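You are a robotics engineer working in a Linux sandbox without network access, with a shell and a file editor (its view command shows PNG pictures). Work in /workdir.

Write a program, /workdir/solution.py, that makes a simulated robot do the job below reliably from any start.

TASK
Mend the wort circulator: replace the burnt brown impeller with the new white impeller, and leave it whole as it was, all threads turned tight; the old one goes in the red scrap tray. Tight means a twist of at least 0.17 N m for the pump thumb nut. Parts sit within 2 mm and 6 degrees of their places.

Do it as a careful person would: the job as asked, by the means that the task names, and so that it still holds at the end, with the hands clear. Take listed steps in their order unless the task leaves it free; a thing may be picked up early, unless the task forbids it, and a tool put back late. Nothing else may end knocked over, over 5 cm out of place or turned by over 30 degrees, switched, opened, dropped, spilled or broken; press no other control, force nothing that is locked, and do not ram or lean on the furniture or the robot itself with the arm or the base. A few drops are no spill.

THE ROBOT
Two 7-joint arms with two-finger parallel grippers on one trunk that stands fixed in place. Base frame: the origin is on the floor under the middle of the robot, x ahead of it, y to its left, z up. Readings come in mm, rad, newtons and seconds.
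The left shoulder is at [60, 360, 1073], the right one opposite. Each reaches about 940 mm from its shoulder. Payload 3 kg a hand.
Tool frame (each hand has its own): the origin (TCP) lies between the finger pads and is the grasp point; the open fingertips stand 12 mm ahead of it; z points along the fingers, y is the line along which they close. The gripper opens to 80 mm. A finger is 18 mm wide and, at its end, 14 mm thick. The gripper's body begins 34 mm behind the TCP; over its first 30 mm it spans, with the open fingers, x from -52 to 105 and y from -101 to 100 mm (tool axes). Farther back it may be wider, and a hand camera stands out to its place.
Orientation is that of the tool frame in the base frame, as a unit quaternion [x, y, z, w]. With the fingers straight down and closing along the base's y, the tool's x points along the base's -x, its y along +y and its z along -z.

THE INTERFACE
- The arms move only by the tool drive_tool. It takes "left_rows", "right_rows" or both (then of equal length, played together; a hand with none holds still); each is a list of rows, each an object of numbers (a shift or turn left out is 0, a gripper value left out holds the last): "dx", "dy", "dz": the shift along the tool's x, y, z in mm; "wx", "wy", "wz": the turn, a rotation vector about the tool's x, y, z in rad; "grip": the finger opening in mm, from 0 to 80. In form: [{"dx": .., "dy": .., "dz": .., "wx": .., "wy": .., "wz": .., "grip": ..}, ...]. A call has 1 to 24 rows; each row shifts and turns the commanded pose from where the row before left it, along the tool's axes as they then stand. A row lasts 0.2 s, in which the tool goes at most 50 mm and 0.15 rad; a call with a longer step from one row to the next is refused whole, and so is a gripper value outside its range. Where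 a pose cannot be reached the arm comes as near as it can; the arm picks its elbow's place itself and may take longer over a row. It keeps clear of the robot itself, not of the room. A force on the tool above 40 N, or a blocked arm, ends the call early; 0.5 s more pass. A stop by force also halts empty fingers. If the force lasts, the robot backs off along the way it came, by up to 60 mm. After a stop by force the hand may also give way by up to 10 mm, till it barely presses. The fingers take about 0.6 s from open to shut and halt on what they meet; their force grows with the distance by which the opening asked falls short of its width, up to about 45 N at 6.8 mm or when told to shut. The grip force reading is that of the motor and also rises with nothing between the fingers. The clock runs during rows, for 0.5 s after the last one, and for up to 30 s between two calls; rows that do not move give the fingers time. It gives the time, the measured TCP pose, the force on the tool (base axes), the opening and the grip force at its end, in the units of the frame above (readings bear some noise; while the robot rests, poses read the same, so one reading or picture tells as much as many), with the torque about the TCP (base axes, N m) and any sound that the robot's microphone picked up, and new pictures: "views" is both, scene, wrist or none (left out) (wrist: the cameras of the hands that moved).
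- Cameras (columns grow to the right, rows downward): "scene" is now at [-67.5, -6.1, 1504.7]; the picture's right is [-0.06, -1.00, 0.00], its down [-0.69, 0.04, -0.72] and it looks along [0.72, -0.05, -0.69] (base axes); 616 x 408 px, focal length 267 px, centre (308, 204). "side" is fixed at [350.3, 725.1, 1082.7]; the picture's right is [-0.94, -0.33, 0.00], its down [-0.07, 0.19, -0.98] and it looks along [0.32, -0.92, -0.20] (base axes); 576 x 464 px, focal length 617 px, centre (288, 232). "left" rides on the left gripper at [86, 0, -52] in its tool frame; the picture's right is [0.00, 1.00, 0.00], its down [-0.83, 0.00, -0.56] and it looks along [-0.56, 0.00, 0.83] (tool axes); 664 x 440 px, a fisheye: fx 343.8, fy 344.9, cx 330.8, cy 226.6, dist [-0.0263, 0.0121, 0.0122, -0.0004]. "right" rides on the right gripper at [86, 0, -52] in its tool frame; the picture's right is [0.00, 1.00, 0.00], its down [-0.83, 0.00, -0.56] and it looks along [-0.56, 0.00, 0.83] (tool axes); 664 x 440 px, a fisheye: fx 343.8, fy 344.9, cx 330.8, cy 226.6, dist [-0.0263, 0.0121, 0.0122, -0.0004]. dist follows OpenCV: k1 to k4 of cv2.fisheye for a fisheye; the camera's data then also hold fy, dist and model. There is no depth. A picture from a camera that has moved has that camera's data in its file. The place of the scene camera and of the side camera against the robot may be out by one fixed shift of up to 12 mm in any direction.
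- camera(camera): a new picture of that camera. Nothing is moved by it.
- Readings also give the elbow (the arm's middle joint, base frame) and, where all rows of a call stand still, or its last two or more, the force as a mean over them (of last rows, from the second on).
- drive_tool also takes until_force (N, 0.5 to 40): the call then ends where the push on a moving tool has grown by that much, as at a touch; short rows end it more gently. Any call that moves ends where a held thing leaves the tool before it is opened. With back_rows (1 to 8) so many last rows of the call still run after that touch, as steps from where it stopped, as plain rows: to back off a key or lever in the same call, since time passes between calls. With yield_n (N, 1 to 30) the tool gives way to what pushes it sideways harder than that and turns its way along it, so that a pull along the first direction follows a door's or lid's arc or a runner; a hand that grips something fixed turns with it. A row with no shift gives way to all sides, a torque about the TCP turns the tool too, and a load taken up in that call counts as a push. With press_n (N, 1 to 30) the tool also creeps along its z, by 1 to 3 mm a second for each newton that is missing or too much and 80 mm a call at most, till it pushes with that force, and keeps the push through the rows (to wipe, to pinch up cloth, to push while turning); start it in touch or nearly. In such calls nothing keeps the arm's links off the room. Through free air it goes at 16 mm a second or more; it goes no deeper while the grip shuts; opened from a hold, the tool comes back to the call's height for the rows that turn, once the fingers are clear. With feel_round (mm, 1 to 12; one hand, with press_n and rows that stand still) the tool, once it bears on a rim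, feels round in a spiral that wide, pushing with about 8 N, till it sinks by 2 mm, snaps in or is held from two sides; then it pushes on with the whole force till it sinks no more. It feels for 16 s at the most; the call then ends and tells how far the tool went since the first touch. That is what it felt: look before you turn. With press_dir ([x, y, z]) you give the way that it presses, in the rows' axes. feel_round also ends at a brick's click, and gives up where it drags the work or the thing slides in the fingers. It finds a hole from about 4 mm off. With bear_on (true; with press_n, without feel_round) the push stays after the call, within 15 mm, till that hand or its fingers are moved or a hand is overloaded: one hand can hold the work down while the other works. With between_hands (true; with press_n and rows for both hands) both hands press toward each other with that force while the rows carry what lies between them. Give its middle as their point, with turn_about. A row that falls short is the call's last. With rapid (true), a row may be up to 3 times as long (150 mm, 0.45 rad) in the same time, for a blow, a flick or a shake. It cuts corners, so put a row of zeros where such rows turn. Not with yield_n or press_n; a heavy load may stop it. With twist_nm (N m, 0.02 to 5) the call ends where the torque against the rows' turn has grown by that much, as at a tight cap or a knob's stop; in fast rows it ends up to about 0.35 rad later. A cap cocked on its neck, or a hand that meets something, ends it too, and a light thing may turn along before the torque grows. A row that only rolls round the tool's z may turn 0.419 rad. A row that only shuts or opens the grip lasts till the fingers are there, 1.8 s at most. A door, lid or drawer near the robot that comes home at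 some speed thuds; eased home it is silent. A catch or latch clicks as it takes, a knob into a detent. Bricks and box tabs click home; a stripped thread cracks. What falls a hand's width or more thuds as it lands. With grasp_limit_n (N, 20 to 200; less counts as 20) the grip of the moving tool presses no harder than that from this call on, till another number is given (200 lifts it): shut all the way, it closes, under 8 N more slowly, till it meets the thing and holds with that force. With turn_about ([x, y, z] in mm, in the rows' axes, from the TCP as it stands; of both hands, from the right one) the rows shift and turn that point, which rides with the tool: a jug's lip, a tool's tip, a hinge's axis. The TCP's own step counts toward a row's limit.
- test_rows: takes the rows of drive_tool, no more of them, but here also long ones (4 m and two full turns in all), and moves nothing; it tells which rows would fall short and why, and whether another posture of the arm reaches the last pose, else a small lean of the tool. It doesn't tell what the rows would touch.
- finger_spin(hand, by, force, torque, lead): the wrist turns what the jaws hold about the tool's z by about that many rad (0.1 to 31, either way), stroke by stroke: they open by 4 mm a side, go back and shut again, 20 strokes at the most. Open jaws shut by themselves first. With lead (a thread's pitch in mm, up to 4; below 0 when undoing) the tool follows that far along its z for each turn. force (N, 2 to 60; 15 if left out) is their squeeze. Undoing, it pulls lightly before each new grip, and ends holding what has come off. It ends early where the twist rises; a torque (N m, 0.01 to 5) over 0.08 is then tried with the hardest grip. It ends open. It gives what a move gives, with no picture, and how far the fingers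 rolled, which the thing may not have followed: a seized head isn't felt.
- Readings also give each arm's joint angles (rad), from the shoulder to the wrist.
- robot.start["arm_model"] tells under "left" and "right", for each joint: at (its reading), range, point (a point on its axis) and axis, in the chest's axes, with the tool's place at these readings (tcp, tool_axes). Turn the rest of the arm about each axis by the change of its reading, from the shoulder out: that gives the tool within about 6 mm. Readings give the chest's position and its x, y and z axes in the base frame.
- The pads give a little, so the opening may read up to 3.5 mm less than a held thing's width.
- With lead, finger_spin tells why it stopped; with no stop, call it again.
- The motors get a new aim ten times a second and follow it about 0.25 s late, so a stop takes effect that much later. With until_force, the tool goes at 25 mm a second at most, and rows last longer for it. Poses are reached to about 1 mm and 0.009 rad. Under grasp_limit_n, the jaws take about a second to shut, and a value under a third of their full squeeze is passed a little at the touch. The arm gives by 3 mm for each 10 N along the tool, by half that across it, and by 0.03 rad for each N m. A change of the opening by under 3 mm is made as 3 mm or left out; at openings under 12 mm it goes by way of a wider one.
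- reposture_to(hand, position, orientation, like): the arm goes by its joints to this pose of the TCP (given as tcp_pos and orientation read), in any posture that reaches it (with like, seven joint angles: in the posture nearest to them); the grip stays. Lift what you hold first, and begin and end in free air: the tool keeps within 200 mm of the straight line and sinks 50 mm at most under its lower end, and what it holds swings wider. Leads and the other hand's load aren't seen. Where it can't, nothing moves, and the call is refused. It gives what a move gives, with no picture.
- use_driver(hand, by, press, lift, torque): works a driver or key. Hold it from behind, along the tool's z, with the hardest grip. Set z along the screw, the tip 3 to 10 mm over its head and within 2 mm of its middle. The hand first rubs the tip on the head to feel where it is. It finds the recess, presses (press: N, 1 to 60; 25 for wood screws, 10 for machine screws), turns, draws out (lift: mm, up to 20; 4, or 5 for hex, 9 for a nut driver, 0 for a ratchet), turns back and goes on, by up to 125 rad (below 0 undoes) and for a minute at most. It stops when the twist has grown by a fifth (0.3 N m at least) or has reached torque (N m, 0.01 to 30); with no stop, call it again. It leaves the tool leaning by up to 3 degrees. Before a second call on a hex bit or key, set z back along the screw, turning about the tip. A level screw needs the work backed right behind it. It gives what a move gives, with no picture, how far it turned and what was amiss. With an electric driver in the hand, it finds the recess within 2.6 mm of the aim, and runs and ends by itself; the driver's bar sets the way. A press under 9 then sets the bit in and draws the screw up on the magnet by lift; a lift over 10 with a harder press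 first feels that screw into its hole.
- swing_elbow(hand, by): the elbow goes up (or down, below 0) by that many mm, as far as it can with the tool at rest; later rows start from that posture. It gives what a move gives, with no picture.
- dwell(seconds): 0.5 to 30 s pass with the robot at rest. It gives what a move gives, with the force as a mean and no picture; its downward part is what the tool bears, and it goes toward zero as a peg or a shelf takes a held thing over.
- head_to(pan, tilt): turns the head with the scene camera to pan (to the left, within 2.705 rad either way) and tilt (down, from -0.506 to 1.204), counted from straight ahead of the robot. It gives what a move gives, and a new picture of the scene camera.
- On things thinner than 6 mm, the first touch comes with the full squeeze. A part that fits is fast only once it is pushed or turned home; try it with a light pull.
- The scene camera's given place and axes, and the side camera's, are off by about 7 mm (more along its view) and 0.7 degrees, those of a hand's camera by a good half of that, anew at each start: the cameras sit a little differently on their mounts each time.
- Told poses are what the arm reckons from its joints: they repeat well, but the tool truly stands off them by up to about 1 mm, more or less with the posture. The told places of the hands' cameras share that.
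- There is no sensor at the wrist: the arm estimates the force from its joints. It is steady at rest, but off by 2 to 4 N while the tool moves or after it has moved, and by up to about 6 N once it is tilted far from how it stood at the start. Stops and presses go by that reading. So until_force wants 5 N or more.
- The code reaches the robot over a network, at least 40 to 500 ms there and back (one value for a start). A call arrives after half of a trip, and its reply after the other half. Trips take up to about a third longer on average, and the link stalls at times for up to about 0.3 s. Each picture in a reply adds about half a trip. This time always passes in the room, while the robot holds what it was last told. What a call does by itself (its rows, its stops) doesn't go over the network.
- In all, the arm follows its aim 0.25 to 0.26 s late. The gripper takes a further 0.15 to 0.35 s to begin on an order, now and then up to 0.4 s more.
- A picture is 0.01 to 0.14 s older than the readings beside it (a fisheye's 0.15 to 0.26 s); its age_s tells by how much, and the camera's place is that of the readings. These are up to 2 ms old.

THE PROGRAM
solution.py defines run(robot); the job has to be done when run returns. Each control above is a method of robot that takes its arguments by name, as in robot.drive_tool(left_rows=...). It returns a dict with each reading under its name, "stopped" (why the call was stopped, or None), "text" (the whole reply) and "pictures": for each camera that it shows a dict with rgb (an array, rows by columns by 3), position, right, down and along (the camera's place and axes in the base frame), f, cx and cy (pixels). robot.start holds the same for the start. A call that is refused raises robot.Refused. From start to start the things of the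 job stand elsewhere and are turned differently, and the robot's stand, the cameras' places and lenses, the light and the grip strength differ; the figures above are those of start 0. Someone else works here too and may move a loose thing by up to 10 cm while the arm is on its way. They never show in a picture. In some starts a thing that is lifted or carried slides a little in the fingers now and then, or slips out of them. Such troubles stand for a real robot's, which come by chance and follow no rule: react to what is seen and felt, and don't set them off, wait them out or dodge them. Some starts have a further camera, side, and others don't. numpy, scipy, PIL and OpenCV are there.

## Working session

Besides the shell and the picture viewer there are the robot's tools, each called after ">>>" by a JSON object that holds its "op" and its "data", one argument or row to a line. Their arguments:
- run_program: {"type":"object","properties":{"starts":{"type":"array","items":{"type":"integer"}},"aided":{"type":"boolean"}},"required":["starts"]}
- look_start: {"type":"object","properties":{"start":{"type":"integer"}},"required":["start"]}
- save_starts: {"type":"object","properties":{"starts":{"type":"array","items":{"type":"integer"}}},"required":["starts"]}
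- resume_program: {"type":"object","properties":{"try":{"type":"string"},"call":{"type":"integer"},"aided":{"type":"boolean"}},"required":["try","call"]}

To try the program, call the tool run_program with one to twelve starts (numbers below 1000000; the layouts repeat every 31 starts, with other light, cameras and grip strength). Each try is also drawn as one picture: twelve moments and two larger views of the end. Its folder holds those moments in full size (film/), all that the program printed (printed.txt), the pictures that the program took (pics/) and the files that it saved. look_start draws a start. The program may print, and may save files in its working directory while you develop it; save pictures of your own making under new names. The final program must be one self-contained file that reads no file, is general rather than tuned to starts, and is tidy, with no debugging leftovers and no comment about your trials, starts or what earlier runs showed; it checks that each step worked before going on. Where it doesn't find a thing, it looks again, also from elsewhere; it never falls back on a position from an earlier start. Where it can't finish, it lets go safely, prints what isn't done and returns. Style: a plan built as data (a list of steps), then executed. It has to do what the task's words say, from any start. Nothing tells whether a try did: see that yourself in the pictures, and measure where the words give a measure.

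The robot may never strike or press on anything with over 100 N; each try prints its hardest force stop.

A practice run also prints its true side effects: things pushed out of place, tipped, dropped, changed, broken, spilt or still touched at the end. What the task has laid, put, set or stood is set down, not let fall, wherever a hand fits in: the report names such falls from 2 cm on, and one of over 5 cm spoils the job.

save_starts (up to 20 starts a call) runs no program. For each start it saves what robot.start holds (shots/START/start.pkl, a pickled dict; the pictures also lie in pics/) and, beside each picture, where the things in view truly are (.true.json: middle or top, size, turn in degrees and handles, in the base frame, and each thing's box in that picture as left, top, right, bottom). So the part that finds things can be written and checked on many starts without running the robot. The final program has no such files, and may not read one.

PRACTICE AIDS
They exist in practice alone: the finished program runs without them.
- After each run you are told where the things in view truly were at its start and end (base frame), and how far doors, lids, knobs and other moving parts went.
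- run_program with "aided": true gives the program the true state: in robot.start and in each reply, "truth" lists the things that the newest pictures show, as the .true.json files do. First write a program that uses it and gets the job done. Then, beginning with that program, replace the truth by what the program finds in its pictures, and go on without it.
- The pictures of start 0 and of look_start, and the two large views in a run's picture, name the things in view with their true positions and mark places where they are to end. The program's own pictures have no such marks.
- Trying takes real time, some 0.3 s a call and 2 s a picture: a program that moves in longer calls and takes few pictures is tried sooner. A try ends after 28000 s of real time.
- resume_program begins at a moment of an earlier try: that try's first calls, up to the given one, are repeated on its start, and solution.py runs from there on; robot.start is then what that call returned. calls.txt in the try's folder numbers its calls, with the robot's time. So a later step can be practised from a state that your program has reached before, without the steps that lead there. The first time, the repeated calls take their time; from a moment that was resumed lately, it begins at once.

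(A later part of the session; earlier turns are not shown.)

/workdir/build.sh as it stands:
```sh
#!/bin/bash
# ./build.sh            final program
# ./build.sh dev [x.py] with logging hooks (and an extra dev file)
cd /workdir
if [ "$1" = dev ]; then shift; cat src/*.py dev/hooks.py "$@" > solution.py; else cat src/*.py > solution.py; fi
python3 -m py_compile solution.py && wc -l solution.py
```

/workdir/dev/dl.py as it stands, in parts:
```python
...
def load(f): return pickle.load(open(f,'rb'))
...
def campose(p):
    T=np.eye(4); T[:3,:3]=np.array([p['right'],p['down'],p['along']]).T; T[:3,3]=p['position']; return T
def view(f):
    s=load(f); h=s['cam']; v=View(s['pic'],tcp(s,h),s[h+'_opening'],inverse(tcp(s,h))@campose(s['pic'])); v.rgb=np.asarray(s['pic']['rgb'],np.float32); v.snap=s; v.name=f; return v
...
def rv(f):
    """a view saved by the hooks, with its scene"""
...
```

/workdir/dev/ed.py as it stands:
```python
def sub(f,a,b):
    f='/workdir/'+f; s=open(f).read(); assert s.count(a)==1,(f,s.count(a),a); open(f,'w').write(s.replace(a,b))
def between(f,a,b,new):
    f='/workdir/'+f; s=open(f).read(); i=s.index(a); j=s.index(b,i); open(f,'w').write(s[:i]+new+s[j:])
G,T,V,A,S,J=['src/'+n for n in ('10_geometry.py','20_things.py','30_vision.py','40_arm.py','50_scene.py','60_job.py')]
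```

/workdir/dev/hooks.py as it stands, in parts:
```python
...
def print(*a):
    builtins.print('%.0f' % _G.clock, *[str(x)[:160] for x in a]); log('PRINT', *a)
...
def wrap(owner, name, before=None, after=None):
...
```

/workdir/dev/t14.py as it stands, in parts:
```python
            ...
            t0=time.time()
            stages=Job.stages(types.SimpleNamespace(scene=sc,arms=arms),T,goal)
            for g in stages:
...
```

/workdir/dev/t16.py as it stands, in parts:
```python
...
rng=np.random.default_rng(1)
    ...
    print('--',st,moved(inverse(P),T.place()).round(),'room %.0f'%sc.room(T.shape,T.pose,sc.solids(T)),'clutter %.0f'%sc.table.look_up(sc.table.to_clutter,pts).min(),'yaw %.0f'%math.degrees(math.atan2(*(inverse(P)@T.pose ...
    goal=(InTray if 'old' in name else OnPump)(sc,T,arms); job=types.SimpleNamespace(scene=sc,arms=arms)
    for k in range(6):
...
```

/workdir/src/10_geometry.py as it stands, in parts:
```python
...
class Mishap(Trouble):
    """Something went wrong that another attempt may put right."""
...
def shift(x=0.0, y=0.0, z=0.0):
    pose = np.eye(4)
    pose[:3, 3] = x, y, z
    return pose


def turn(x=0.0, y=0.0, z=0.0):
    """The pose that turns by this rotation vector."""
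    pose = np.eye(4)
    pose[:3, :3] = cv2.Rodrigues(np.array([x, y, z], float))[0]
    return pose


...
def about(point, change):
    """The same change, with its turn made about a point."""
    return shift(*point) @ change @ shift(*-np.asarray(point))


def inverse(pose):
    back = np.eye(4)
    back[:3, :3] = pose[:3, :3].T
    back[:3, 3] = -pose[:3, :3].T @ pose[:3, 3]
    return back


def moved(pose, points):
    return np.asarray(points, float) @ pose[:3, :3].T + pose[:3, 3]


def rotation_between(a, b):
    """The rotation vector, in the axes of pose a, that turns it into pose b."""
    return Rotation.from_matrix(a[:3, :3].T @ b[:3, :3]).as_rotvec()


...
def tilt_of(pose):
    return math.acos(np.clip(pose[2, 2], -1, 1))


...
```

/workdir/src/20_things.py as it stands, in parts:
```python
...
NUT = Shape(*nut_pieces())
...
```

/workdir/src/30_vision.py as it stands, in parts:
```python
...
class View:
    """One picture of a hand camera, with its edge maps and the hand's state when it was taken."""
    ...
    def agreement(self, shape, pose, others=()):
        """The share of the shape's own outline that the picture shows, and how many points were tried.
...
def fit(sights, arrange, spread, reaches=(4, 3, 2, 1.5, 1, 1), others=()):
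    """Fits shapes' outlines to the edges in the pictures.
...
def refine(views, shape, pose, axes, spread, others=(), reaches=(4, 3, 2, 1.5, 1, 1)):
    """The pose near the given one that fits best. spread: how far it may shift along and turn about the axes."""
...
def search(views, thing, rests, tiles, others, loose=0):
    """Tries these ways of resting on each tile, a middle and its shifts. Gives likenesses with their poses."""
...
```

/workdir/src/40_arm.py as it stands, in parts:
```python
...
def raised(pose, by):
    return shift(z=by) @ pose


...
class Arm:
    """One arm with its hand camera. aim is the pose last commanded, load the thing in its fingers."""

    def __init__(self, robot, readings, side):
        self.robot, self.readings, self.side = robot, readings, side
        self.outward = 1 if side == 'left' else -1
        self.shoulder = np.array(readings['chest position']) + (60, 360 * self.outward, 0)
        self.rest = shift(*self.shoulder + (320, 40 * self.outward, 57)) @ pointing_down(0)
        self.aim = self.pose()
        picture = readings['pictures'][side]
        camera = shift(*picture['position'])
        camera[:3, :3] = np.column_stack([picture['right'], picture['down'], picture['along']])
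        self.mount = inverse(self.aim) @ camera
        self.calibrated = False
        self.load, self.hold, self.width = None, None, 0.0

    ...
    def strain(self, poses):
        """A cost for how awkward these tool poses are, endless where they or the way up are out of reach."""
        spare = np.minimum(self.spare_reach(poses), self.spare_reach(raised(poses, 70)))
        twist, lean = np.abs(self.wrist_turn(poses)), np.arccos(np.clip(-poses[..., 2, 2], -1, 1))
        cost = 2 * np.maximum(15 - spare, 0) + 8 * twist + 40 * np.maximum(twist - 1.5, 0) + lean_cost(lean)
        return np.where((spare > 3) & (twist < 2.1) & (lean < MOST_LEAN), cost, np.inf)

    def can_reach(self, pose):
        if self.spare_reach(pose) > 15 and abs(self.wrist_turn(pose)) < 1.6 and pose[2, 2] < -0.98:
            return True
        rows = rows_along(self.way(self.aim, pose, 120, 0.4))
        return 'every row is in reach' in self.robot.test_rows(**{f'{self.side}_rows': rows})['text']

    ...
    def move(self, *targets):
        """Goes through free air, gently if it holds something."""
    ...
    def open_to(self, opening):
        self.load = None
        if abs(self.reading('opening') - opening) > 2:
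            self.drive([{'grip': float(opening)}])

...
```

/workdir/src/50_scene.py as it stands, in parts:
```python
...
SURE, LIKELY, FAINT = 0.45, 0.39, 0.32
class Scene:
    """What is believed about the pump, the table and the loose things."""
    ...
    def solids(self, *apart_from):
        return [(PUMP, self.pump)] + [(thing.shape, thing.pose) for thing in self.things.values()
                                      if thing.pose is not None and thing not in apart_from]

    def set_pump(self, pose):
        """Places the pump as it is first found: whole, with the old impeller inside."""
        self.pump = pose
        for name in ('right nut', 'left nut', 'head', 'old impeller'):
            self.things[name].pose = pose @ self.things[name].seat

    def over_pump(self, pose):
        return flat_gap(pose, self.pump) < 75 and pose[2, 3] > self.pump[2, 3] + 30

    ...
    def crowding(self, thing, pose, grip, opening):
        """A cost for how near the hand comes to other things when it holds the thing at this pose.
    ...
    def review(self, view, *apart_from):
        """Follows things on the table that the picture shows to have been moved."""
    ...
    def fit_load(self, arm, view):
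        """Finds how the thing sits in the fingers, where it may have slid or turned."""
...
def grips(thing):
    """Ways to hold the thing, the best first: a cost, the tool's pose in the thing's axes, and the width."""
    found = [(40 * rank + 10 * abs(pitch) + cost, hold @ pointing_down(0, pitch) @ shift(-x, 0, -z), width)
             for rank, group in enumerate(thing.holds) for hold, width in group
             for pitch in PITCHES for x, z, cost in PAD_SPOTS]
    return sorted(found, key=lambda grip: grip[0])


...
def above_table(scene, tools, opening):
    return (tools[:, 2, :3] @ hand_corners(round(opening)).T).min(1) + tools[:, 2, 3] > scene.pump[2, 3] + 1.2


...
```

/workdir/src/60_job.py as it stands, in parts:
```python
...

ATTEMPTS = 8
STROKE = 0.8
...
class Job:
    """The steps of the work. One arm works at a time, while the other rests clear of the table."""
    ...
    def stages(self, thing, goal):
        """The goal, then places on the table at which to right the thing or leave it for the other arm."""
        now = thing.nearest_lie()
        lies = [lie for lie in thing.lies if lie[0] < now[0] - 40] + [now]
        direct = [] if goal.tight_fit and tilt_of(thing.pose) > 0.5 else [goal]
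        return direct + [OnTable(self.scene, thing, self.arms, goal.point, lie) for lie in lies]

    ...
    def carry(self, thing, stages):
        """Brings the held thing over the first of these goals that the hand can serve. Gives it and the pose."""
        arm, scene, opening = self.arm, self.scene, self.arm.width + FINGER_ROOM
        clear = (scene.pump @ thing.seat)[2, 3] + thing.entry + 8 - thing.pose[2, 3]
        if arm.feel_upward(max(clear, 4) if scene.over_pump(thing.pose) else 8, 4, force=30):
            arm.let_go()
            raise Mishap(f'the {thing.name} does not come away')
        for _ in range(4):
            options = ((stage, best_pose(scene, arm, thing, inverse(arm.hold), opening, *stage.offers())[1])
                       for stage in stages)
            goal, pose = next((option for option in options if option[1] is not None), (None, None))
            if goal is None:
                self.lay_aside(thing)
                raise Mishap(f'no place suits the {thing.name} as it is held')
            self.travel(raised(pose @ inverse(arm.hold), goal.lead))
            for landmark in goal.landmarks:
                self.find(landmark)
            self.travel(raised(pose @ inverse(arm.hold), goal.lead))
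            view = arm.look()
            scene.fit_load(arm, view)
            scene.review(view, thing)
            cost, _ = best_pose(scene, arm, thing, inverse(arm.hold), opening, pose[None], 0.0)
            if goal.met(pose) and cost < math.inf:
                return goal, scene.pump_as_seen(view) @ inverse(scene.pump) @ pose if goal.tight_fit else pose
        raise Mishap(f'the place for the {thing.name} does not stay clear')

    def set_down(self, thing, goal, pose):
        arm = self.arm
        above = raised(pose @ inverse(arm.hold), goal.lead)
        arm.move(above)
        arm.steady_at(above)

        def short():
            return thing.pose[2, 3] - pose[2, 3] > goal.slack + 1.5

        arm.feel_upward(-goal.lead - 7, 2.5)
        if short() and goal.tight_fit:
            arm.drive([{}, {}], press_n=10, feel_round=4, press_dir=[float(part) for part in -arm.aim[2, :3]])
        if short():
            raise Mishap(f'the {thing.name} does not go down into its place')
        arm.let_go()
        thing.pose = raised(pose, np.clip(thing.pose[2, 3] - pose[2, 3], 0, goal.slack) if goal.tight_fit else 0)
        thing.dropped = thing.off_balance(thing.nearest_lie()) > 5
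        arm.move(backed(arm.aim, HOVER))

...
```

View /workdir/dev/a.png

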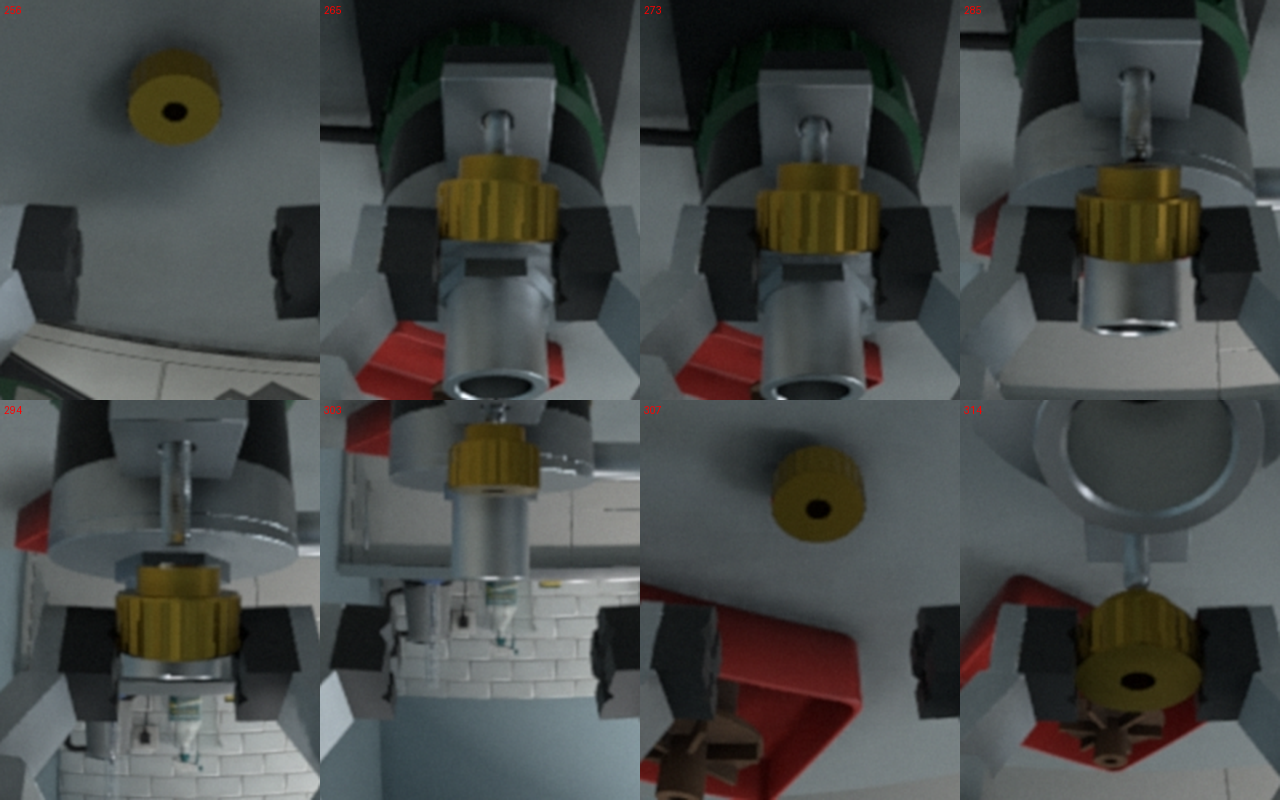

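```bash
cd /workdir && cat > dev/t29.py <<'EOF'
# in-hand fit on saved views with truth: t29.py
exec(open('/workdir/dev/dl.py').read())
from PIL import Image
from multiprocessing import Pool
cv2.setNumThreads(1)
KEY = {'right nut': ('nut', 8, 0), 'left nut': ('nut', 8, 0), 'head': ('steel pump head', 26, -14), 'old impeller': ('burnt', 28, 0), 'new impeller': ('white', 28, 0)}
def old_fit(self, arm, view):
    thing, others = arm.load, self.solids(arm.load)
    slides = [np.eye(4)] + [shift(z=4), shift(z=8), *(turn(y=angle) for angle in (-0.4, -0.2, 0.2, 0.4))]
    slides += [turn(z=angle) for angle in (-0.4, -0.2, 0.2, 0.4) if thing.period]
    fits = []
    for slide in slides:
        pose = refine([view], thing.shape, view.tool @ slide @ arm.hold, view.tool,
                      (2, 0.7, 2, 0.01, 0.06, 0.1 if thing.period else 0.01), others, (6, 4, 3, 2, 1.5, 1, 1))
        fits.append((view.agreement(thing.shape, pose, others)[0] - 0.03 * bool(fits), pose))
    score, pose = max(fits, key=lambda fit: fit[0])
    if score > FAINT:
        thing.pose, arm.hold = pose, inverse(view.tool) @ pose
def one(f):
    s=load(f)
    if not s['load'] or not s['truth']: return None
    v=rv(f); sc=v.scene; T=sc.things[s['load']]; out=[]
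    key,z,x=KEY[T.name]; ts=[t for t in s['truth'] if key in t['name'] and 'centre' in t and 'goal' not in t['name']]
    if not ts: return None
    for fn in (old_fit,Scene.fit_load):
        arm=types.SimpleNamespace(load=T,hold=s['hold']); T.pose=v.tool@arm.hold; t0=time.time(); fn(sc,arm,v); dt=time.time()-t0
        c=moved(T.pose,(x,0,z)); t=min(ts,key=lambda t:np.linalg.norm(c-t['centre']))
        out.append((np.linalg.norm(c-t['centre']),math.degrees(tilt_of(T.pose))-t['tilt'],v.agreement(T.shape,T.pose,sc.solids(T))[0],np.degrees(np.linalg.norm(rotation_between(s['hold'],arm.hold))),dt))
    return f,T.name,np.array(out)
if __name__=='__main__':
    fs=sorted(sum([glob.glob('/workdir/runs/%s_*/v*.pkl'%r) for r in sys.argv[1:]],[]))
    with Pool(2) as p: R=[r for r in p.map(one,fs,8) if r]
    print(len(R),'views')
    for name in ('nut','head','impeller'):
        A=np.array([r[2] for r in R if name in r[1]])
        for k in (0,1): print(name,len(A),'old new'.split()[k],'pos p50/p95/max',np.percentile(A[:,k,0],[50,95,100]),'tilt',np.percentile(abs(A[:,k,1]),[50,95,100]),'agree p0/p5/p50',np.percentile(A[:,k,2],[0,5,50]),'t %.2f'%A[:,k,4].mean())
    for f,n,o in R:
        if o[:,0].max()>2.8 or abs(o[:,1]).max()>5 or o[:,3].max()>10: print(f[14:],n,o[0,:4],o[1,:4])
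EOF
python3 - <<'EOF'
exec(open('/workdir/dev/ed.py').read())
between(S,"    def fit_load(","\n\n# ------",'''    def fit_load(self, arm, view):
        """Finds how the thing sits in the fingers, where it may have slid, swung or turned."""
        thing, others = arm.load, self.solids(arm.load)
        slides = [(0.0, np.eye(4))] + [(0.03, turn(z=spin)) for spin in (-0.4, -0.2, 0.2, 0.4) if thing.period]
        slides += [(0.03 + 0.04 * abs(swing), shift(z=down) @ about((0, 0, 4.5), turn(y=swing)))
                   for down in (0, 4, 8) for swing in np.linspace(-1.4, 1.4, 15)]
        fits = []
        for doubt, slide in slides:
            pose = refine([view], thing.shape, view.tool @ slide @ arm.hold, view.tool,
                          (2, 0.7, 2, 0.01, 0.06, 0.1 if thing.period else 0.01), others, (6, 4, 3, 2, 1.5, 1, 1))
            fits.append((view.agreement(thing.shape, pose, others)[0] - doubt, pose))
        score, pose = max(fits, key=lambda fit: fit[0])
        if score > FAINT:
            thing.pose, arm.hold = pose, inverse(view.tool) @ pose
''')
EOF
cat > dev/t30.py <<'EOF'
exec(open('/workdir/dev/t29.py').read().split('def one(')[0])
s=load('runs/033_start7/v011.pkl'); ref=rv('runs/033_start7/v011.pkl')
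for n in ('265','273','285','294','314'):
    j=json.load(open(f'runs/034_start114/pics/{n}_right.json')); j['rgb']=np.asarray(Image.open(f'runs/034_start114/pics/{n}_right.png').convert('RGB'))
    cam=campose(j); told=inverse(ref.tool)@campose(s['pic']); tool=cam@inverse(told)
    v=View(j,tool,23,told); sc=Scene(); sc.set_pump(shift(695,0,745)); T=sc.things['left nut' if n=='314' else 'right nut']
    if n=='265':
        # camera mount from the square hold of the other nut
        k=json.load(open('runs/034_start114/pics/314_right.json')); k['rgb']=np.asarray(Image.open('runs/034_start114/pics/314_right.png').convert('RGB'))
        w=View(k,campose(k)@inverse(told),23,told); p=refine([w],NUT,w.tool@inverse(grips(T)[0][1]),w.tool,(5,5,5,.01,.01,.01),(),(14,10,8,6,4,3,2,1.5,1,1))
        h0=inverse(w.tool)@p; print(h0[:3,3],w.agreement(NUT,p))
    for fn in (old_fit,Scene.fit_load):
        arm=types.SimpleNamespace(load=T,hold=h0); T.pose=tool@h0; fn(sc,arm,v)
        print(n,(arm.hold-h0)[:3,3],np.degrees(rotation_between(h0,arm.hold)),'%.2f'%v.agreement(NUT,T.pose,sc.solids(T))[0])
EOF
python3 dev/t30.py; time python3 dev/t29.py 028 029 033
```

```text
[-0.48  2.21 20.79] (0.6031054760652061, 98)
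265 [0. 0. 0.] [-0.  0.  0.] 0.11
265 [9.82 0.03 6.06] [ 1.01 36.75 -0.36] 0.64
273 [0. 0. 0.] [-0.  0.  0.] 0.09
273 [11.36  0.03  3.48] [ 0.35 42.43 -0.12] 0.55
285 [0. 0. 0.] [-0.  0.  0.] 0.07
285 [12.74  0.05  1.79] [ 0.55 48.77 -0.24] 0.58
294 [0. 0. 0.] [-0.  0.  0.] 0.09
294 [12.2   0.16  2.03] [ 0.37 46.18 -0.13] 0.62
314 [-0.05 -0.01  0.04] [-0.02  0.02 -0.  ] 0.61
314 [-0.05 -0.01  0.04] [-0.02  0.02 -0.  ] 0.61
177 views
nut 84 old pos p50/p95/max [0.98 2.18 2.87] tilt [0.49 1.45 9.44] agree p0/p5/p50 [0.41 0.54 0.66] t 0.37
nut 84 new pos p50/p95/max [0.99 2.18 2.87] tilt [0.48 1.07 9.44] agree p0/p5/p50 [0.4  0.54 0.66] t 2.29
head 36 old pos p50/p95/max [0.81 1.59 1.96] tilt [0.31 0.55 0.62] agree p0/p5/p50 [0.53 0.56 0.65] t 1.67
head 36 new pos p50/p95/max [0.81 1.59 1.96] tilt [0.31 0.55 0.62] agree p0/p5/p50 [0.53 0.56 0.65] t 7.07
impeller 57 old pos p50/p95/max [1.42 1.92 2.19] tilt [0.35 0.76 1.38] agree p0/p5/p50 [0.46 0.51 0.59] t 0.52
impeller 57 new pos p50/p95/max [1.42 1.92 2.19] tilt [0.35 0.76 1.38] agree p0/p5/p50 [0.46 0.51 0.59] t 3.25
028_start45/v036.pkl right nut [ 1.18 -1.52  0.83  3.32] [ 1.99  7.02  0.87 11.87]
028_start45/v037.pkl right nut [ 2.87 -8.51  0.75  0.81] [ 2.87 -8.51  0.75  0.81]
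028_start45/v038.pkl right nut [ 2.43 -9.44  0.75  0.11] [ 2.43 -9.44  0.75  0.11]
029_start55/v033.pkl right nut [ 0.49 -8.05  0.46  8.11] [ 0.87 -0.41  0.4   0.5 ]
029_start63/v038.pkl right nut [ 0.98 -5.79  0.46  5.77] [ 1.38 -5.59  0.48  5.58]
real	6m34.195s
user	12m46.182s
sys	0m1.425s
```

```bash
cd /workdir && grep -c "does not go down" runs/0{23,26,28,29,33}_*/log.txt runs/03[04]_*/printed.txt | grep -v ':0'; echo; grep -h " load " runs/0{23,26,28,29,33}_*/log.txt | python3 -c "
import sys,re
import numpy as np
n=0
for l in sys.stdin:
    n+=1
    a=re.findall(r'\[([^\]]*)\]',l); m=np.array(a[0].split(),float); r=np.array(a[1].split(),float)
    t=re.search(r'tilt (\d+)',l)
    if np.linalg.norm(m)>3.5 or np.linalg.norm(r)>4: print(l.strip()[:150])
print(n)"; echo; awk '/put the right nut on its stud/{f=1} f' runs/028_start45/log.txt | cut -c1-200 | sed -n 1,60p
```

```text
runs/026_start16/log.txt:2
runs/028_start45/log.txt:2
runs/034_start114/printed.txt:3

649.3   load right nut moved [0.9 0.1 4.7] [ 0.1 12.  -0.1] agree 0.86 | err [-0.1  0.5 -1.6] true yaw -135.0 tilt 5
593.9   load right nut moved [-0.7 -0.2  0.9] [-0.   8.1  0. ] agree 0.46 | err [ 0.   0.5 -0.2] true yaw -128.0 tilt 110
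713.7   load right nut moved [-0.1  0.1  0.4] [-0.1  5.8 -0. ] agree 0.46 | err [-0.2  0.8 -0.6] true yaw -176.0 tilt 110
344

 587.4 ===  put the right nut on its stud
 587.4  plan right nut OnPump  ('right', '[ -39.7 -148.1   15. ] y15 l0 r0.0', 'grip', array([-0.,  0., 15.])) 0.6s
 589.9    #193 r 1  [ -0.3   0.6 158.9] y0 l0 r0.1 F [ 1.7 -0.2  0. ] Tz 0.21 o 39.0 0.1 
 592.0    #194 r 6  [ -40.7 -148.1   64.8] y15 l-0 r-0.3 F [1.9 0.6 1.5] Tz 0.11 o 39.0 0.1 
 592.9  view v031 right [ -40.7 -148.    64.9] y15 l-0 r-0.2
 592.9   confirm right nut True [79 80 80 42] [ -39.6 -148.3   -0. ] yaw15.0 tilt0.1 | err [-0.2  0.4 -0.4] true yaw -11.0 tilt 0 0.6s
 594.7    #197 r 1  [ -40.7 -148.    64.9] y15 l-0 r-0.2 F [1.9 0.4 1.4] Tz 0.13 o 39.0 0.0 
 595.8    #198 r 2  [ -39.3 -148.4   64.6] y15 l0 r0.2 F [2.2 0.2 1.5] Tz 0.09 o 39.0 0.1 
 598.6    #199 r 11 {'until_force': 7.0} [ -39.8 -147.9   15.2] y15 l0 r0.2 F [1.9 1.  2.5] Tz 0.13 o 39.0 0.0 
 600.1    #200 r 2  [ -39.8 -147.8   15.1] y15 l0 r0.2 F [2.  1.3 2.7] Tz 0.12 o 23.2 39.2 
 601.2    #201 r 2 {'until_force': 30} [ -39.9 -147.9   22.7] y15 l0 r0.2 F [ 1.8  1.4 -1.2] Tz 0.2 o 23.2 38.7 
 604.6    #202 r 24  [ -29.2 -123.6  109.2] y35 l0 r-0.1 F [ 1.4 -0.6  0. ] Tz 0.15 o 0.0 30.1 STOP stopped in row 13 (right hand): the held thing left the tool; the commanded pose is now th
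 604.6 PRINT put the right nut on its stud: the right nut slipped out of the fingers
 605.9    #203 r 1  [ -29.2 -123.3  109.1] y35 l0 r-0.3 F [ 1.2 -0.5  0. ] Tz 0.15 o 31.9 0.1 
 606.8  view v032 right [ -29.2 -123.3  109.1] y35 l0 r-0.3
 606.8   confirm right nut False [ 0  0 27 26] [ -29.2 -123.5   94.1] yaw34.4 tilt0.4 | err [12.1 26.3 89.7] true yaw -23.0 tilt 90 0.7s
 609.8    #206 r 6  [ -78.8 -123.6  184.7] y-0 l-0 r-0.1 F [2.8 0.1 1.2] Tz 0.29 o 31.9 0.2 
 610.7  view v033 right [ -78.5 -123.5  185. ] y-0 l-0 r-0.1
 610.7   confirm right nut False [ 0  0 34 30] [ -29.2 -123.5   94.1] yaw34.4 tilt0.4 | err [12.1 26.3 89.7] true yaw -23.0 tilt 90 0.6s
 612.8    #209 r 2  [-118.8  -73.8  219.4] y-0 l-0 r-0.0 F [1.8 0.  0.7] Tz 0.17 o 31.9 0.1 
 613.6  view v034 right [-118.6  -73.7  220.2] y-0 l-0 r-0.1
 613.6   seek right nut True [49 39 35 34] [ -38.2 -142.3   11.8] yaw68.5 tilt92.1 | err [ 0.3 -0.1 -0.8] true yaw -23.0 tilt 90 3.6s
 613.6  plan right nut OnPump  ('right', '[ -43.1 -154.8   19.4] y69 l-20 r0.0', 'grip', array([ 8.1,  0. , 13.1])) 0.6s
 622.3    #228 r 1  [-118.6  -73.7  220.2] y-0 l-0 r-0.1 F [1.3 0.2 0.7] Tz 0.21 o 39.0 0.0 
 625.6    #229 r 13  [ -49.2 -170.8   66.6] y69 l-20 r0.0 F [ 3.4 -1.1  0.4] Tz 0.17 o 39.0 0.0 
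 626.5  view v035 right [ -49.2 -170.7   66.8] y69 l-20 r0.0
 626.5   confirm right nut True [81 81 82 81] [ -38.6 -141.7   12.7] yaw-112.3 tilt90.8 | err [-0.2  0.7  0.2] true yaw -23.0 tilt 90 0.6s
 628.4    #232 r 1  [ -49.5 -168.4   67.8] y67 l-19 r-0.1 F [ 2.6 -0.3 -0.8] Tz 0.07 o 39.0 0.1 
 631.0    #233 r 10 {'until_force': 7.0} [ -43.9 -153.5   20.5] y67 l-19 r-0.1 F [ 2.4 -0.7  2.9] Tz 0.22 o 39.0 0.0 
 632.7    #234 r 2  [ -43.2 -153.7   20.8] y67 l-19 r-0.1 F [2.  0.2 2. ] Tz 0.08 o 22.4 39.2 
 633.8    #235 r 2 {'until_force': 30} [ -43.4 -153.3   28.5] y67 l-19 r-0.1 F [ 2.  -0.1 -1.1] Tz 0.0 o 22.4 39.4 
 640.1    #238 r 24  [ -29.8 -125.6  112.5] y19 l9 r0.1 F [ 0.1 -0.7  0.6] Tz 0.2 o 22.4 38.9 
 645.5    #239 r 24  [ -8.7 -80.1 113.1] y-58 l54 r-0.1 F [-0.9 -1.8 -1. ] Tz -0.32 o 22.4 39.3 
 648.4    #240 r 11  [  0.6 -60.8 111.2] y-90 l72 r0.3 F [ 0.5 -1.3  0.1] Tz -0.04 o 22.4 39.6 
 649.3  view v036 right [  0.7 -60.8 111.4] y-90 l72 r0.3
 649.3   load right nut moved [0.9 0.1 4.7] [ 0.1 12.  -0.1] agree 0.86 | err [-0.1  0.5 -1.6] true yaw -135.0 tilt 5
 649.3   pump as seen [-0.1 -0.8 -0.2] yaw0.0 tilt0.0
 649.3  carry right nut OnPump [ -0.1 -52.9  71.8] yaw-90.0 tilt0.0
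 651.2    #243 r 3  [  0.5 -63.3 114.3] y-90 l60 r0.3 F [ 2.6 -0.6 -0.7] Tz 0.07 o 22.2 39.4 
 652.9    #244 r 14 {'until_force': 7.0} [  0.9 -63.  108. ] y-90 l60 r0.2 F [ 2.5 -0.1  1. ] Tz 0.14 o 22.2 39.4 STOP stopped in row 5 (right hand): the force on the tool changed by as much as was as
 658.8    #245 r 2 {'press_n': 10, 'feel_round': 4} [ -0.7 -61.4  96. ] y-90 l61 r0.0 F [ 1.3 -1.5  1.1] Tz -0.01 o 22.2 39.1 STOP stopped in row 2 (right hand): it sank and bears again, or is held fr
 658.8 PRINT put the right nut on its stud: the right nut does not go down into its place
 660.4    #246 r 5 {'until_force': 30} [ -0.4 -61.3 115.1] y-90 l61 r-0.0 F [ 0.6 -1.9 -3.1] Tz -0.02 o 22.2 39.3 
 662.0    #250 r 1  [ -0.3 -61.1 115.1] y-90 l60 r0.3 F [-0.1 -1.7 -1.9] Tz -0.09 o 22.2 39.1 
 662.9  view v037 right [  0.  -61.6 115.1] y-90 l60 r0.2
 662.9   load right nut moved [-1.1 -0.   1.3] [ 0.   0.8 -0. ] agree 0.75 | err [ 0.1  0.7 -2.8] true yaw -135.0 tilt 9
 662.9   pump as seen [-0.2 -0.6  0. ] yaw0.1 tilt0.0
 662.9  carry right nut OnPump [ -0.1 -52.6  72. ] yaw-89.9 tilt0.0
 664.4    #253 r 1  [ -0.3 -62.3 117.1] y-90 l59 r0.3 F [-0.2 -1.4 -1.7] Tz -0.17 o 22.2 38.8 
 666.2    #254 r 14 {'until_force': 7.0} [  0.5 -62.8 108.3] y-90 l59 r0.3 F [-0.2 -1.7  1.3] Tz -0.1 o 22.2 38.8 STOP stopped in row 6 (right hand): the force on the tool changed by as much as was as
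 672.2    #255 r 2 {'press_n': 10, 'feel_round': 4} [ -0.5 -61.   97.5] y-90 l60 r-0.2 F [ 1.3 -1.4  2. ] Tz -0.03 o 22.2 39.1 STOP stopped in row 2 (right hand): it sank and bears again, or is held f
 672.2 PRINT put the right nut on its stud: the right nut does not go down into its place
 673.9    #256 r 5 {'until_force': 30} [ -0.1 -60.6 116.9] y-90 l60 r-0.3 F [ 0.  -1.8 -1.2] Tz -0.06 o 22.2 39.1 
 675.3    #260 r 1  [ -0.6 -62.5 116.8] y-90 l59 r0.4 F [ 0.7 -1.  -0.7] Tz -0.16 o 22.2 39.3 
 676.2  view v038 right [ -0.5 -62.7 116.7] y-90 l59 r0.4
 676.2   load right nut moved [-0.  0. -0.] [-0.  -0.1 -0. ] agree 0.74 | err [-0.3  0.4 -2.4] true yaw -135.0 tilt 10
 676.2   pump as seen [-0.1 -0.5 -0.1] yaw0.1 tilt0.0
 676.2  carry right nut OnPump [ -0.1 -52.5  71.9] yaw-89.9 tilt0.0
 677.7    #263 r 1  [ -0.5 -62.7 116.8] y-90 l59 r0.4 F [ 0.7 -0.9 -0.6] Tz -0.17 o 22.2 39.0 
 679.6    #264 r 14 {'until_force': 7.0} [ -0.3 -62.3 108.3] y-90 l59 r0.3 F [ 1.3 -2.2  1.9] Tz 0.06 o 22.2 38.8 STOP stopped in row 6 (right hand): the force on the tool changed by as much as was as
```

```bash
cd /workdir && python3 - <<'EOF'
exec(open('/workdir/dev/ed.py').read())
sub(A,'''    """One arm with its hand camera. aim is the pose last commanded, load the thing in its fingers."""
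''','''    """One arm with its hand camera.

    aim: the pose last commanded. load: the thing in its fingers. hold: that thing's pose in the
    tool's axes. skewed: whether it is held too badly to be fitted into the pump.
    """
''')
sub(A,"self.load, self.hold, self.width = None, None, 0.0","self.load, self.hold, self.width, self.skewed = None, None, 0.0, False")
sub(A,"""        self.load = None
        if abs(self""","""        self.load, self.skewed = None, False
        if abs(self""")
sub(S,"""        if score > FAINT:
            thing.pose, arm.hold = pose, inverse(view.tool) @ pose
""","""        if score > FAINT:
            arm.skewed = arm.skewed or tilt_of(inverse(view.tool @ arm.hold) @ pose) > 0.2
            thing.pose, arm.hold = pose, inverse(view.tool) @ pose
""")
sub(J,"direct = [] if goal.tight_fit and tilt_of(thing.pose) > 0.5 else [goal]","direct = [] if goal.tight_fit and (self.arm.skewed or tilt_of(thing.pose) > 0.5) else [goal]")
sub(J,'''"""The goal, then places on the table at which to right the thing or leave it for the other arm."""''','''"""The goal, then places on the table at which to right the thing, grip it anew or change hands."""''')
sub(J,"""            scene.review(view, thing)
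            cost, _ =""","""            scene.review(view, thing)
            if goal.tight_fit and arm.skewed:
                raise Mishap(f'the {thing.name} has swung in the fingers')
            cost, _ =""")
sub(J,"""        if short():
            raise Mishap(f'the {thing.name} does not go down""","""        if short():
            arm.skewed = True
            raise Mishap(f'the {thing.name} does not go down""")
sub(J,"ATTEMPTS = 8","ATTEMPTS = 10")
EOF
sed -i 's/job=types.SimpleNamespace(scene=sc,arms=arms)/job=types.SimpleNamespace(scene=sc,arms=arms,arm=arms[0])/' dev/t16.py
sed -i 's/types.SimpleNamespace(scene=sc,arms=arms)/types.SimpleNamespace(scene=sc,arms=arms,arm=arms[0])/' dev/t14.py
sed -i 's/SimpleNamespace(load=T,/SimpleNamespace(skewed=False,load=T,/' dev/t29.py dev/t30.py
cat > dev/swing.py <<'EOF'

# ======== DEV: the first grasp from the table in each step is skewed behind the program's back ========
_sw = types.SimpleNamespace(done=False, angle=0.0, rng=None)
wrap(Job, 'do', before=lambda job, st: setattr(_sw, 'done', False))
_reach_for, _grasp = Job.reach_for, Arm.grasp
def _skew_reach(job, tool, thing):
    if _sw.rng is None: _sw.rng = np.random.default_rng(int(abs(job.arms[1].readings['left_tcp_pos'][0] + job.scene.pump[0, 3]) * 10))
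    _sw.angle = 0.0
    if not _sw.done and not job.scene.over_pump(thing.pose) and tool[2, 2] < -0.999:
        _sw.done = True
        top = 0.8 if thing.shape is NUT else 0.45
        for _ in range(20):
            a = float(_sw.rng.choice([-1, 1]) * _sw.rng.uniform(0.12, top))
            t = raised(tool @ about((0, 0, 4.5), turn(y=a)), 2.5)
            if above_table(job.scene, t[None], 40)[0] and job.arm.strain(t) < math.inf and job.scene.crowding(thing, thing.pose, inverse(thing.pose) @ t, 39) < math.inf and job.arm.can_reach(t):
                _sw.angle, _sw.tool, tool = a, tool, t
                break
    return _reach_for(job, tool, thing)
def _skew_grasp(arm, thing, grip, width):
    _grasp(arm, thing, grip, width)
    if _sw.angle:
        print('SKEW', thing.name, '%.0f' % math.degrees(_sw.angle)); _sw.angle = 0.0
        arm.move(raised(arm.aim, 30), raised(_sw.tool, 30))
        arm.hold = inverse(grip); thing.pose = arm.pose() @ arm.hold
Job.reach_for, Arm.grasp = _skew_reach, _skew_grasp
EOF
./build.sh dev dev/swing.py
```

```text
1836 solution.py
```

>>> {"op": "run_program", "data": {
  "starts": [114,124,125,126,127,128,129,130],
  "aided": true
}}

```text
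start 114: the program ran to its end; ended at 526 s after 136 calls; force stops 0; side effects: none; picture: runs/035_start114/film.png
truly, at the start (base frame, mm): white impeller middle [717.0, -118.0, 773.0], turned -178.0 degrees; steel pump head middle [681.0, 0.0, 837.0], turned -90.0 degrees; pump thumb nut middle [695.0, 52.0, 825.0], turned -90.0 degrees; pump thumb nut middle [695.0, -52.0, 825.0], turned -90.0 degrees; red scrap tray top [725.0, 221.0, 749.0], turned -125.0 degrees; red scrap tray middle [725.0, 221.0, 760.0], turned -125.0 degrees; clamp carton middle [890.0, 300.0, 760.0], turned -96.0 degrees
truly, at the end (base frame, mm): white impeller middle [717.0, -118.0, 773.0], turned -178.0 degrees; steel pump head middle [681.0, 0.0, 837.0], turned -90.0 degrees; pump thumb nut middle [691.0, 79.0, 757.0], turned 85.0 degrees; pump thumb nut middle [639.0, -197.0, 753.0], turned -18.0 degrees; red scrap tray top [725.0, 221.0, 749.0], turned -125.0 degrees
392 set the left nut aside: the left nut slipped out of the fingers
412 set the left nut aside: no hand can get at the left nut
425 set the left nut aside: no hand can get at the left nut
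438 set the left nut aside: no hand can get at the left nut
451 set the left nut aside: no hand can get at the left nut
464 set the left nut aside: no hand can get at the left nut
477 set the left nut aside: no hand can get at the left nut
491 set the left nut aside: no hand can get at the left nut
505 set the left nut aside: no hand can get at the left nut
518 set the left nut aside: no hand can get at the left nut
526 Stopped: no hand can get at the left nut. Not done: set the left nut aside; set the head aside; put the old impeller in the tray; fit the new impeller; put the head back; put the right nut on its stud; put the le

start 124: the program ran to its end; ended at 1238 s after 393 calls; force stops 0; side effects: none; picture: runs/035_start124/film.png
truly, at the start (base frame, mm): white impeller middle [676.0, -152.0, 773.0], turned 129.0 degrees; steel pump head middle [681.0, 0.0, 837.0], turned -90.0 degrees; pump thumb nut middle [695.0, 52.0, 825.0], turned -90.0 degrees; pump thumb nut middle [695.0, -52.0, 825.0], turned -90.0 degrees; red scrap tray top [658.0, 152.0, 749.0], turned -3.0 degrees; red scrap tray middle [658.0, 152.0, 760.0], turned -3.0 degrees; leaflet middle [893.0, -235.0, 878.0], turned -93.0 degrees
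truly, at the end (base frame, mm): white impeller middle [695.0, 0.0, 809.0], turned 129.0 degrees; steel pump head middle [680.0, -1.0, 837.0], turned -90.0 degrees; pump thumb nut middle [695.0, 52.0, 825.0], turned 12.0 degrees; pump thumb nut middle [695.0, -52.0, 825.0], turned 20.0 degrees; burnt brown impeller middle [660.0, 151.0, 777.0], turned -74.0 degrees; red scrap tray top [658.0, 152.0, 749.0], turned -3.0 degrees
550 SKEW new impeller 12
596 SKEW head 10
645 put the right nut on its stud: the fingers shut to 0 mm instead of on the right nut
698 SKEW left nut -28
710 put the left nut on its stud: the left nut has swung in the fingers
1238 Done: the new impeller is in, the pump is whole and tight, and the old impeller is in the tray.

start 125: the program ran to its end; ended at 1447 s after 459 calls; force stops 0; side effects: none; picture: runs/035_start125/film.png
truly, at the start (base frame, mm): white impeller middle [668.0, -241.0, 773.0], turned -69.0 degrees; steel pump head middle [681.0, -100.0, 837.0], turned -90.0 degrees; pump thumb nut middle [695.0, -48.0, 825.0], turned -90.0 degrees; pump thumb nut middle [695.0, -152.0, 825.0], turned -90.0 degrees; red scrap tray top [722.0, 79.0, 749.0], turned -132.0 degrees; red scrap tray middle [722.0, 79.0, 760.0], turned -132.0 degrees
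truly, at the end (base frame, mm): white impeller middle [695.0, -100.0, 809.0], turned -88.0 degrees; steel pump head middle [682.0, -100.0, 837.0], turned -90.0 degrees; pump thumb nut middle [695.0, -48.0, 825.0], turned -76.0 degrees; pump thumb nut middle [695.0, -152.0, 825.0], turned 122.0 degrees; burnt brown impeller middle [720.0, 79.0, 777.0], turned -75.0 degrees; red scrap tray top [722.0, 79.0, 749.0], turned -132.0 degrees
576 SKEW new impeller -22
587 fit the new impeller: the new impeller has swung in the fingers
681 SKEW head -15
734 SKEW right nut -15
745 put the right nut on its stud: the right nut has swung in the fingers
793 put the right nut on its stud: the right nut slipped out of the fingers
864 SKEW left nut -28
875 put the left nut on its stud: the left nut has swung in the fingers
1447 Done: the new impeller is in, the pump is whole and tight, and the old impeller is in the tray.

start 126: the program ran to its end; ended at 799 s after 261 calls; force stops 0; side effects: none; picture: runs/035_start126/film.png
truly, at the start (base frame, mm): white impeller middle [658.0, -180.0, 773.0], turned -92.0 degrees; steel pump head middle [681.0, -50.0, 837.0], turned -90.0 degrees; pump thumb nut middle [695.0, 2.0, 825.0], turned -90.0 degrees; pump thumb nut middle [695.0, -102.0, 825.0], turned -90.0 degrees; red scrap tray top [637.0, 127.0, 749.0], turned -96.0 degrees; red scrap tray middle [637.0, 127.0, 760.0], turned -96.0 degrees
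truly, at the end (base frame, mm): white impeller middle [696.0, -50.0, 809.0], turned -174.0 degrees; steel pump head middle [629.0, -245.0, 771.0], turned -116.0 degrees; pump thumb nut middle [576.0, 10.0, 753.0], turned -16.0 degrees; pump thumb nut middle [576.0, -135.0, 753.0], turned -21.0 degrees; burnt brown impeller middle [638.0, 128.0, 777.0], turned -84.0 degrees; red scrap tray top [637.0, 127.0, 749.0], turned -96.0 degrees
528 SKEW new impeller 13
538 fit the new impeller: the new impeller has swung in the fingers
621 SKEW head -21
664 put the head back: the head does not go down into its place
684 put the head back: the head does not go down into its place
696 put the head back: the head does not go down into its place
708 put the head back: the head does not go down into its place
720 put the head back: the head does not go down into its place
732 put the head back: the head does not go down into its place
744 put the head back: the head does not go down into its place
756 put the head back: the head does not go down into its place
769 put the head back: the head does not go down into its place
781 put the head back: the head does not go down into its place
799 Stopped: the head does not go down into its place. Not done: put the head back; put the right nut on its stud; put the left nut on its stud; tighten the right nut; tighten the left nut; see that the pump is whole; see tha

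start 127: the program ran to its end; ended at 1260 s after 471 calls; force stops 0; side effects: none; picture: runs/035_start127/film.png
truly, at the start (base frame, mm): white impeller middle [686.0, -222.0, 773.0], turned -169.0 degrees; steel pump head middle [731.0, 0.0, 837.0], turned -90.0 degrees; pump thumb nut middle [745.0, 52.0, 825.0], turned -90.0 degrees; pump thumb nut middle [745.0, -52.0, 825.0], turned -90.0 degrees; red scrap tray top [807.0, 147.0, 749.0], turned -125.0 degrees; red scrap tray middle [807.0, 147.0, 760.0], turned -125.0 degrees; leaflet middle [941.0, -203.0, 878.0], turned -97.0 degrees
truly, at the end (base frame, mm): white impeller middle [745.0, 0.0, 809.0], turned -154.0 degrees; steel pump head middle [731.0, 0.0, 837.0], turned -90.0 degrees; pump thumb nut middle [745.0, 52.0, 825.0], turned 38.0 degrees; pump thumb nut middle [745.0, -52.0, 825.0], turned 62.0 degrees; burnt brown impeller middle [807.0, 147.0, 777.0], turned -61.0 degrees; red scrap tray top [807.0, 147.0, 749.0], turned -125.0 degrees
602 SKEW head 8
702 SKEW right nut -21
706 put the right nut on its stud: the right nut slipped out of the fingers
749 SKEW left nut -19
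758 put the left nut on its stud: the left nut has swung in the fingers
1260 Done: the new impeller is in, the pump is whole and tight, and the old impeller is in the tray.

start 128: the program ran to its end; ended at 751 s after 250 calls; force stops 0; side effects: none; picture: runs/035_start128/film.png
truly, at the start (base frame, mm): white impeller middle [710.0, -310.0, 773.0], turned -109.0 degrees; steel pump head middle [681.0, 0.0, 837.0], turned -90.0 degrees; pump thumb nut middle [695.0, 52.0, 825.0], turned -90.0 degrees; pump thumb nut middle [695.0, -52.0, 825.0], turned -90.0 degrees; red scrap tray top [749.0, 156.0, 749.0], turned -99.0 degrees; red scrap tray middle [749.0, 156.0, 760.0], turned -99.0 degrees; clamp carton middle [890.0, 300.0, 760.0], turned -96.0 degrees; washer carton middle [905.0, 215.0, 756.0], turned -82.0 degrees; cleaning powder tub middle [980.0, 145.0, 782.0], turned -90.0 degrees; seal pot middle [990.0, 230.0, 767.0], turned -90.0 degrees; grease tin middle [975.0, 310.0, 762.0], turned -90.0 degrees
truly, at the end (base frame, mm): white impeller middle [696.0, 0.0, 809.0], turned -176.0 degrees; steel pump head middle [615.0, -289.0, 771.0], turned -124.0 degrees; pump thumb nut middle [623.0, 172.0, 753.0], turned -1.0 degrees; pump thumb nut middle [656.0, -165.0, 753.0], turned -3.0 degrees; burnt brown impeller middle [716.0, 145.0, 777.0], turned -88.0 degrees; red scrap tray top [749.0, 156.0, 749.0], turned -99.0 degrees
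535 SKEW new impeller -8
584 SKEW head -19
622 put the head back: the head does not go down into its place
642 put the head back: the head does not go down into its place
653 put the head back: the head does not go down into its place
664 put the head back: the head does not go down into its place
676 put the head back: the head does not go down into its place
687 put the head back: the head does not go down into its place
699 put the head back: the head does not go down into its place
710 put the head back: the head does not go down into its place
722 put the head back: the head does not go down into its place
734 put the head back: the head does not go down into its place
751 Stopped: the head does not go down into its place. Not done: put the head back; put the right nut on its stud; put the left nut on its stud; tighten the right nut; tighten the left nut; see that the pump is whole; see tha

start 129: the program ran to its end; ended at 1113 s after 348 calls; force stops 0; side effects: none; picture: runs/035_start129/film.png
truly, at the start (base frame, mm): white impeller middle [543.0, -557.0, 773.0], turned -73.0 degrees; steel pump head middle [517.0, -446.0, 837.0], turned -135.0 degrees; pump thumb nut middle [564.0, -419.0, 825.0], turned -135.0 degrees; pump thumb nut middle [490.0, -493.0, 825.0], turned -135.0 degrees; red scrap tray top [589.0, -285.0, 749.0], turned -109.0 degrees; red scrap tray middle [589.0, -285.0, 760.0], turned -109.0 degrees; leaflet middle [533.0, -773.0, 878.0], turned -135.0 degrees
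truly, at the end (base frame, mm): white impeller middle [526.0, -456.0, 809.0], turned -57.0 degrees; steel pump head middle [517.0, -447.0, 837.0], turned -134.0 degrees; pump thumb nut middle [564.0, -419.0, 825.0], turned 15.0 degrees; pump thumb nut middle [490.0, -493.0, 825.0], turned 0.0 degrees; burnt brown impeller middle [587.0, -282.0, 777.0], turned -120.0 degrees; red scrap tray top [589.0, -285.0, 749.0], turned -109.0 degrees; red scrap tray middle [589.0, -285.0, 760.0], turned -109.0 degrees
509 SKEW new impeller 10
550 SKEW head 21
593 SKEW right nut -19
601 put the right nut on its stud: the right nut has swung in the fingers
662 SKEW left nut 12
1113 Done: the new impeller is in, the pump is whole and tight, and the old impeller is in the tray.

start 130: the program ran to its end; ended at 1359 s after 409 calls; force stops 0; side effects: none; picture: runs/035_start130/film.png
truly, at the start (base frame, mm): white impeller middle [668.0, -197.0, 773.0], turned -87.0 degrees; steel pump head middle [681.0, -50.0, 837.0], turned -90.0 degrees; pump thumb nut middle [695.0, 2.0, 825.0], turned -90.0 degrees; pump thumb nut middle [695.0, -102.0, 825.0], turned -90.0 degrees; red scrap tray top [772.0, 154.0, 749.0], turned -104.0 degrees; leaflet middle [899.0, -252.0, 878.0], turned -89.0 degrees; red scrap tray middle [772.0, 154.0, 760.0], turned -104.0 degrees
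truly, at the end (base frame, mm): white impeller middle [695.0, -50.0, 809.0], turned -73.0 degrees; steel pump head middle [682.0, -50.0, 837.0], turned -90.0 degrees; pump thumb nut middle [695.0, 2.0, 825.0], turned 79.0 degrees; pump thumb nut middle [695.0, -102.0, 825.0], turned 39.0 degrees; burnt brown impeller middle [743.0, 142.0, 777.0], turned -89.0 degrees; red scrap tray top [772.0, 154.0, 749.0], turned -104.0 degrees
605 SKEW new impeller -8
658 SKEW head -19
710 SKEW right nut -7
756 SKEW left nut -26
770 put the left nut on its stud: the left nut has swung in the fingers
1359 Done: the new impeller is in, the pump is whole and tight, and the old impeller is in the tray.
```

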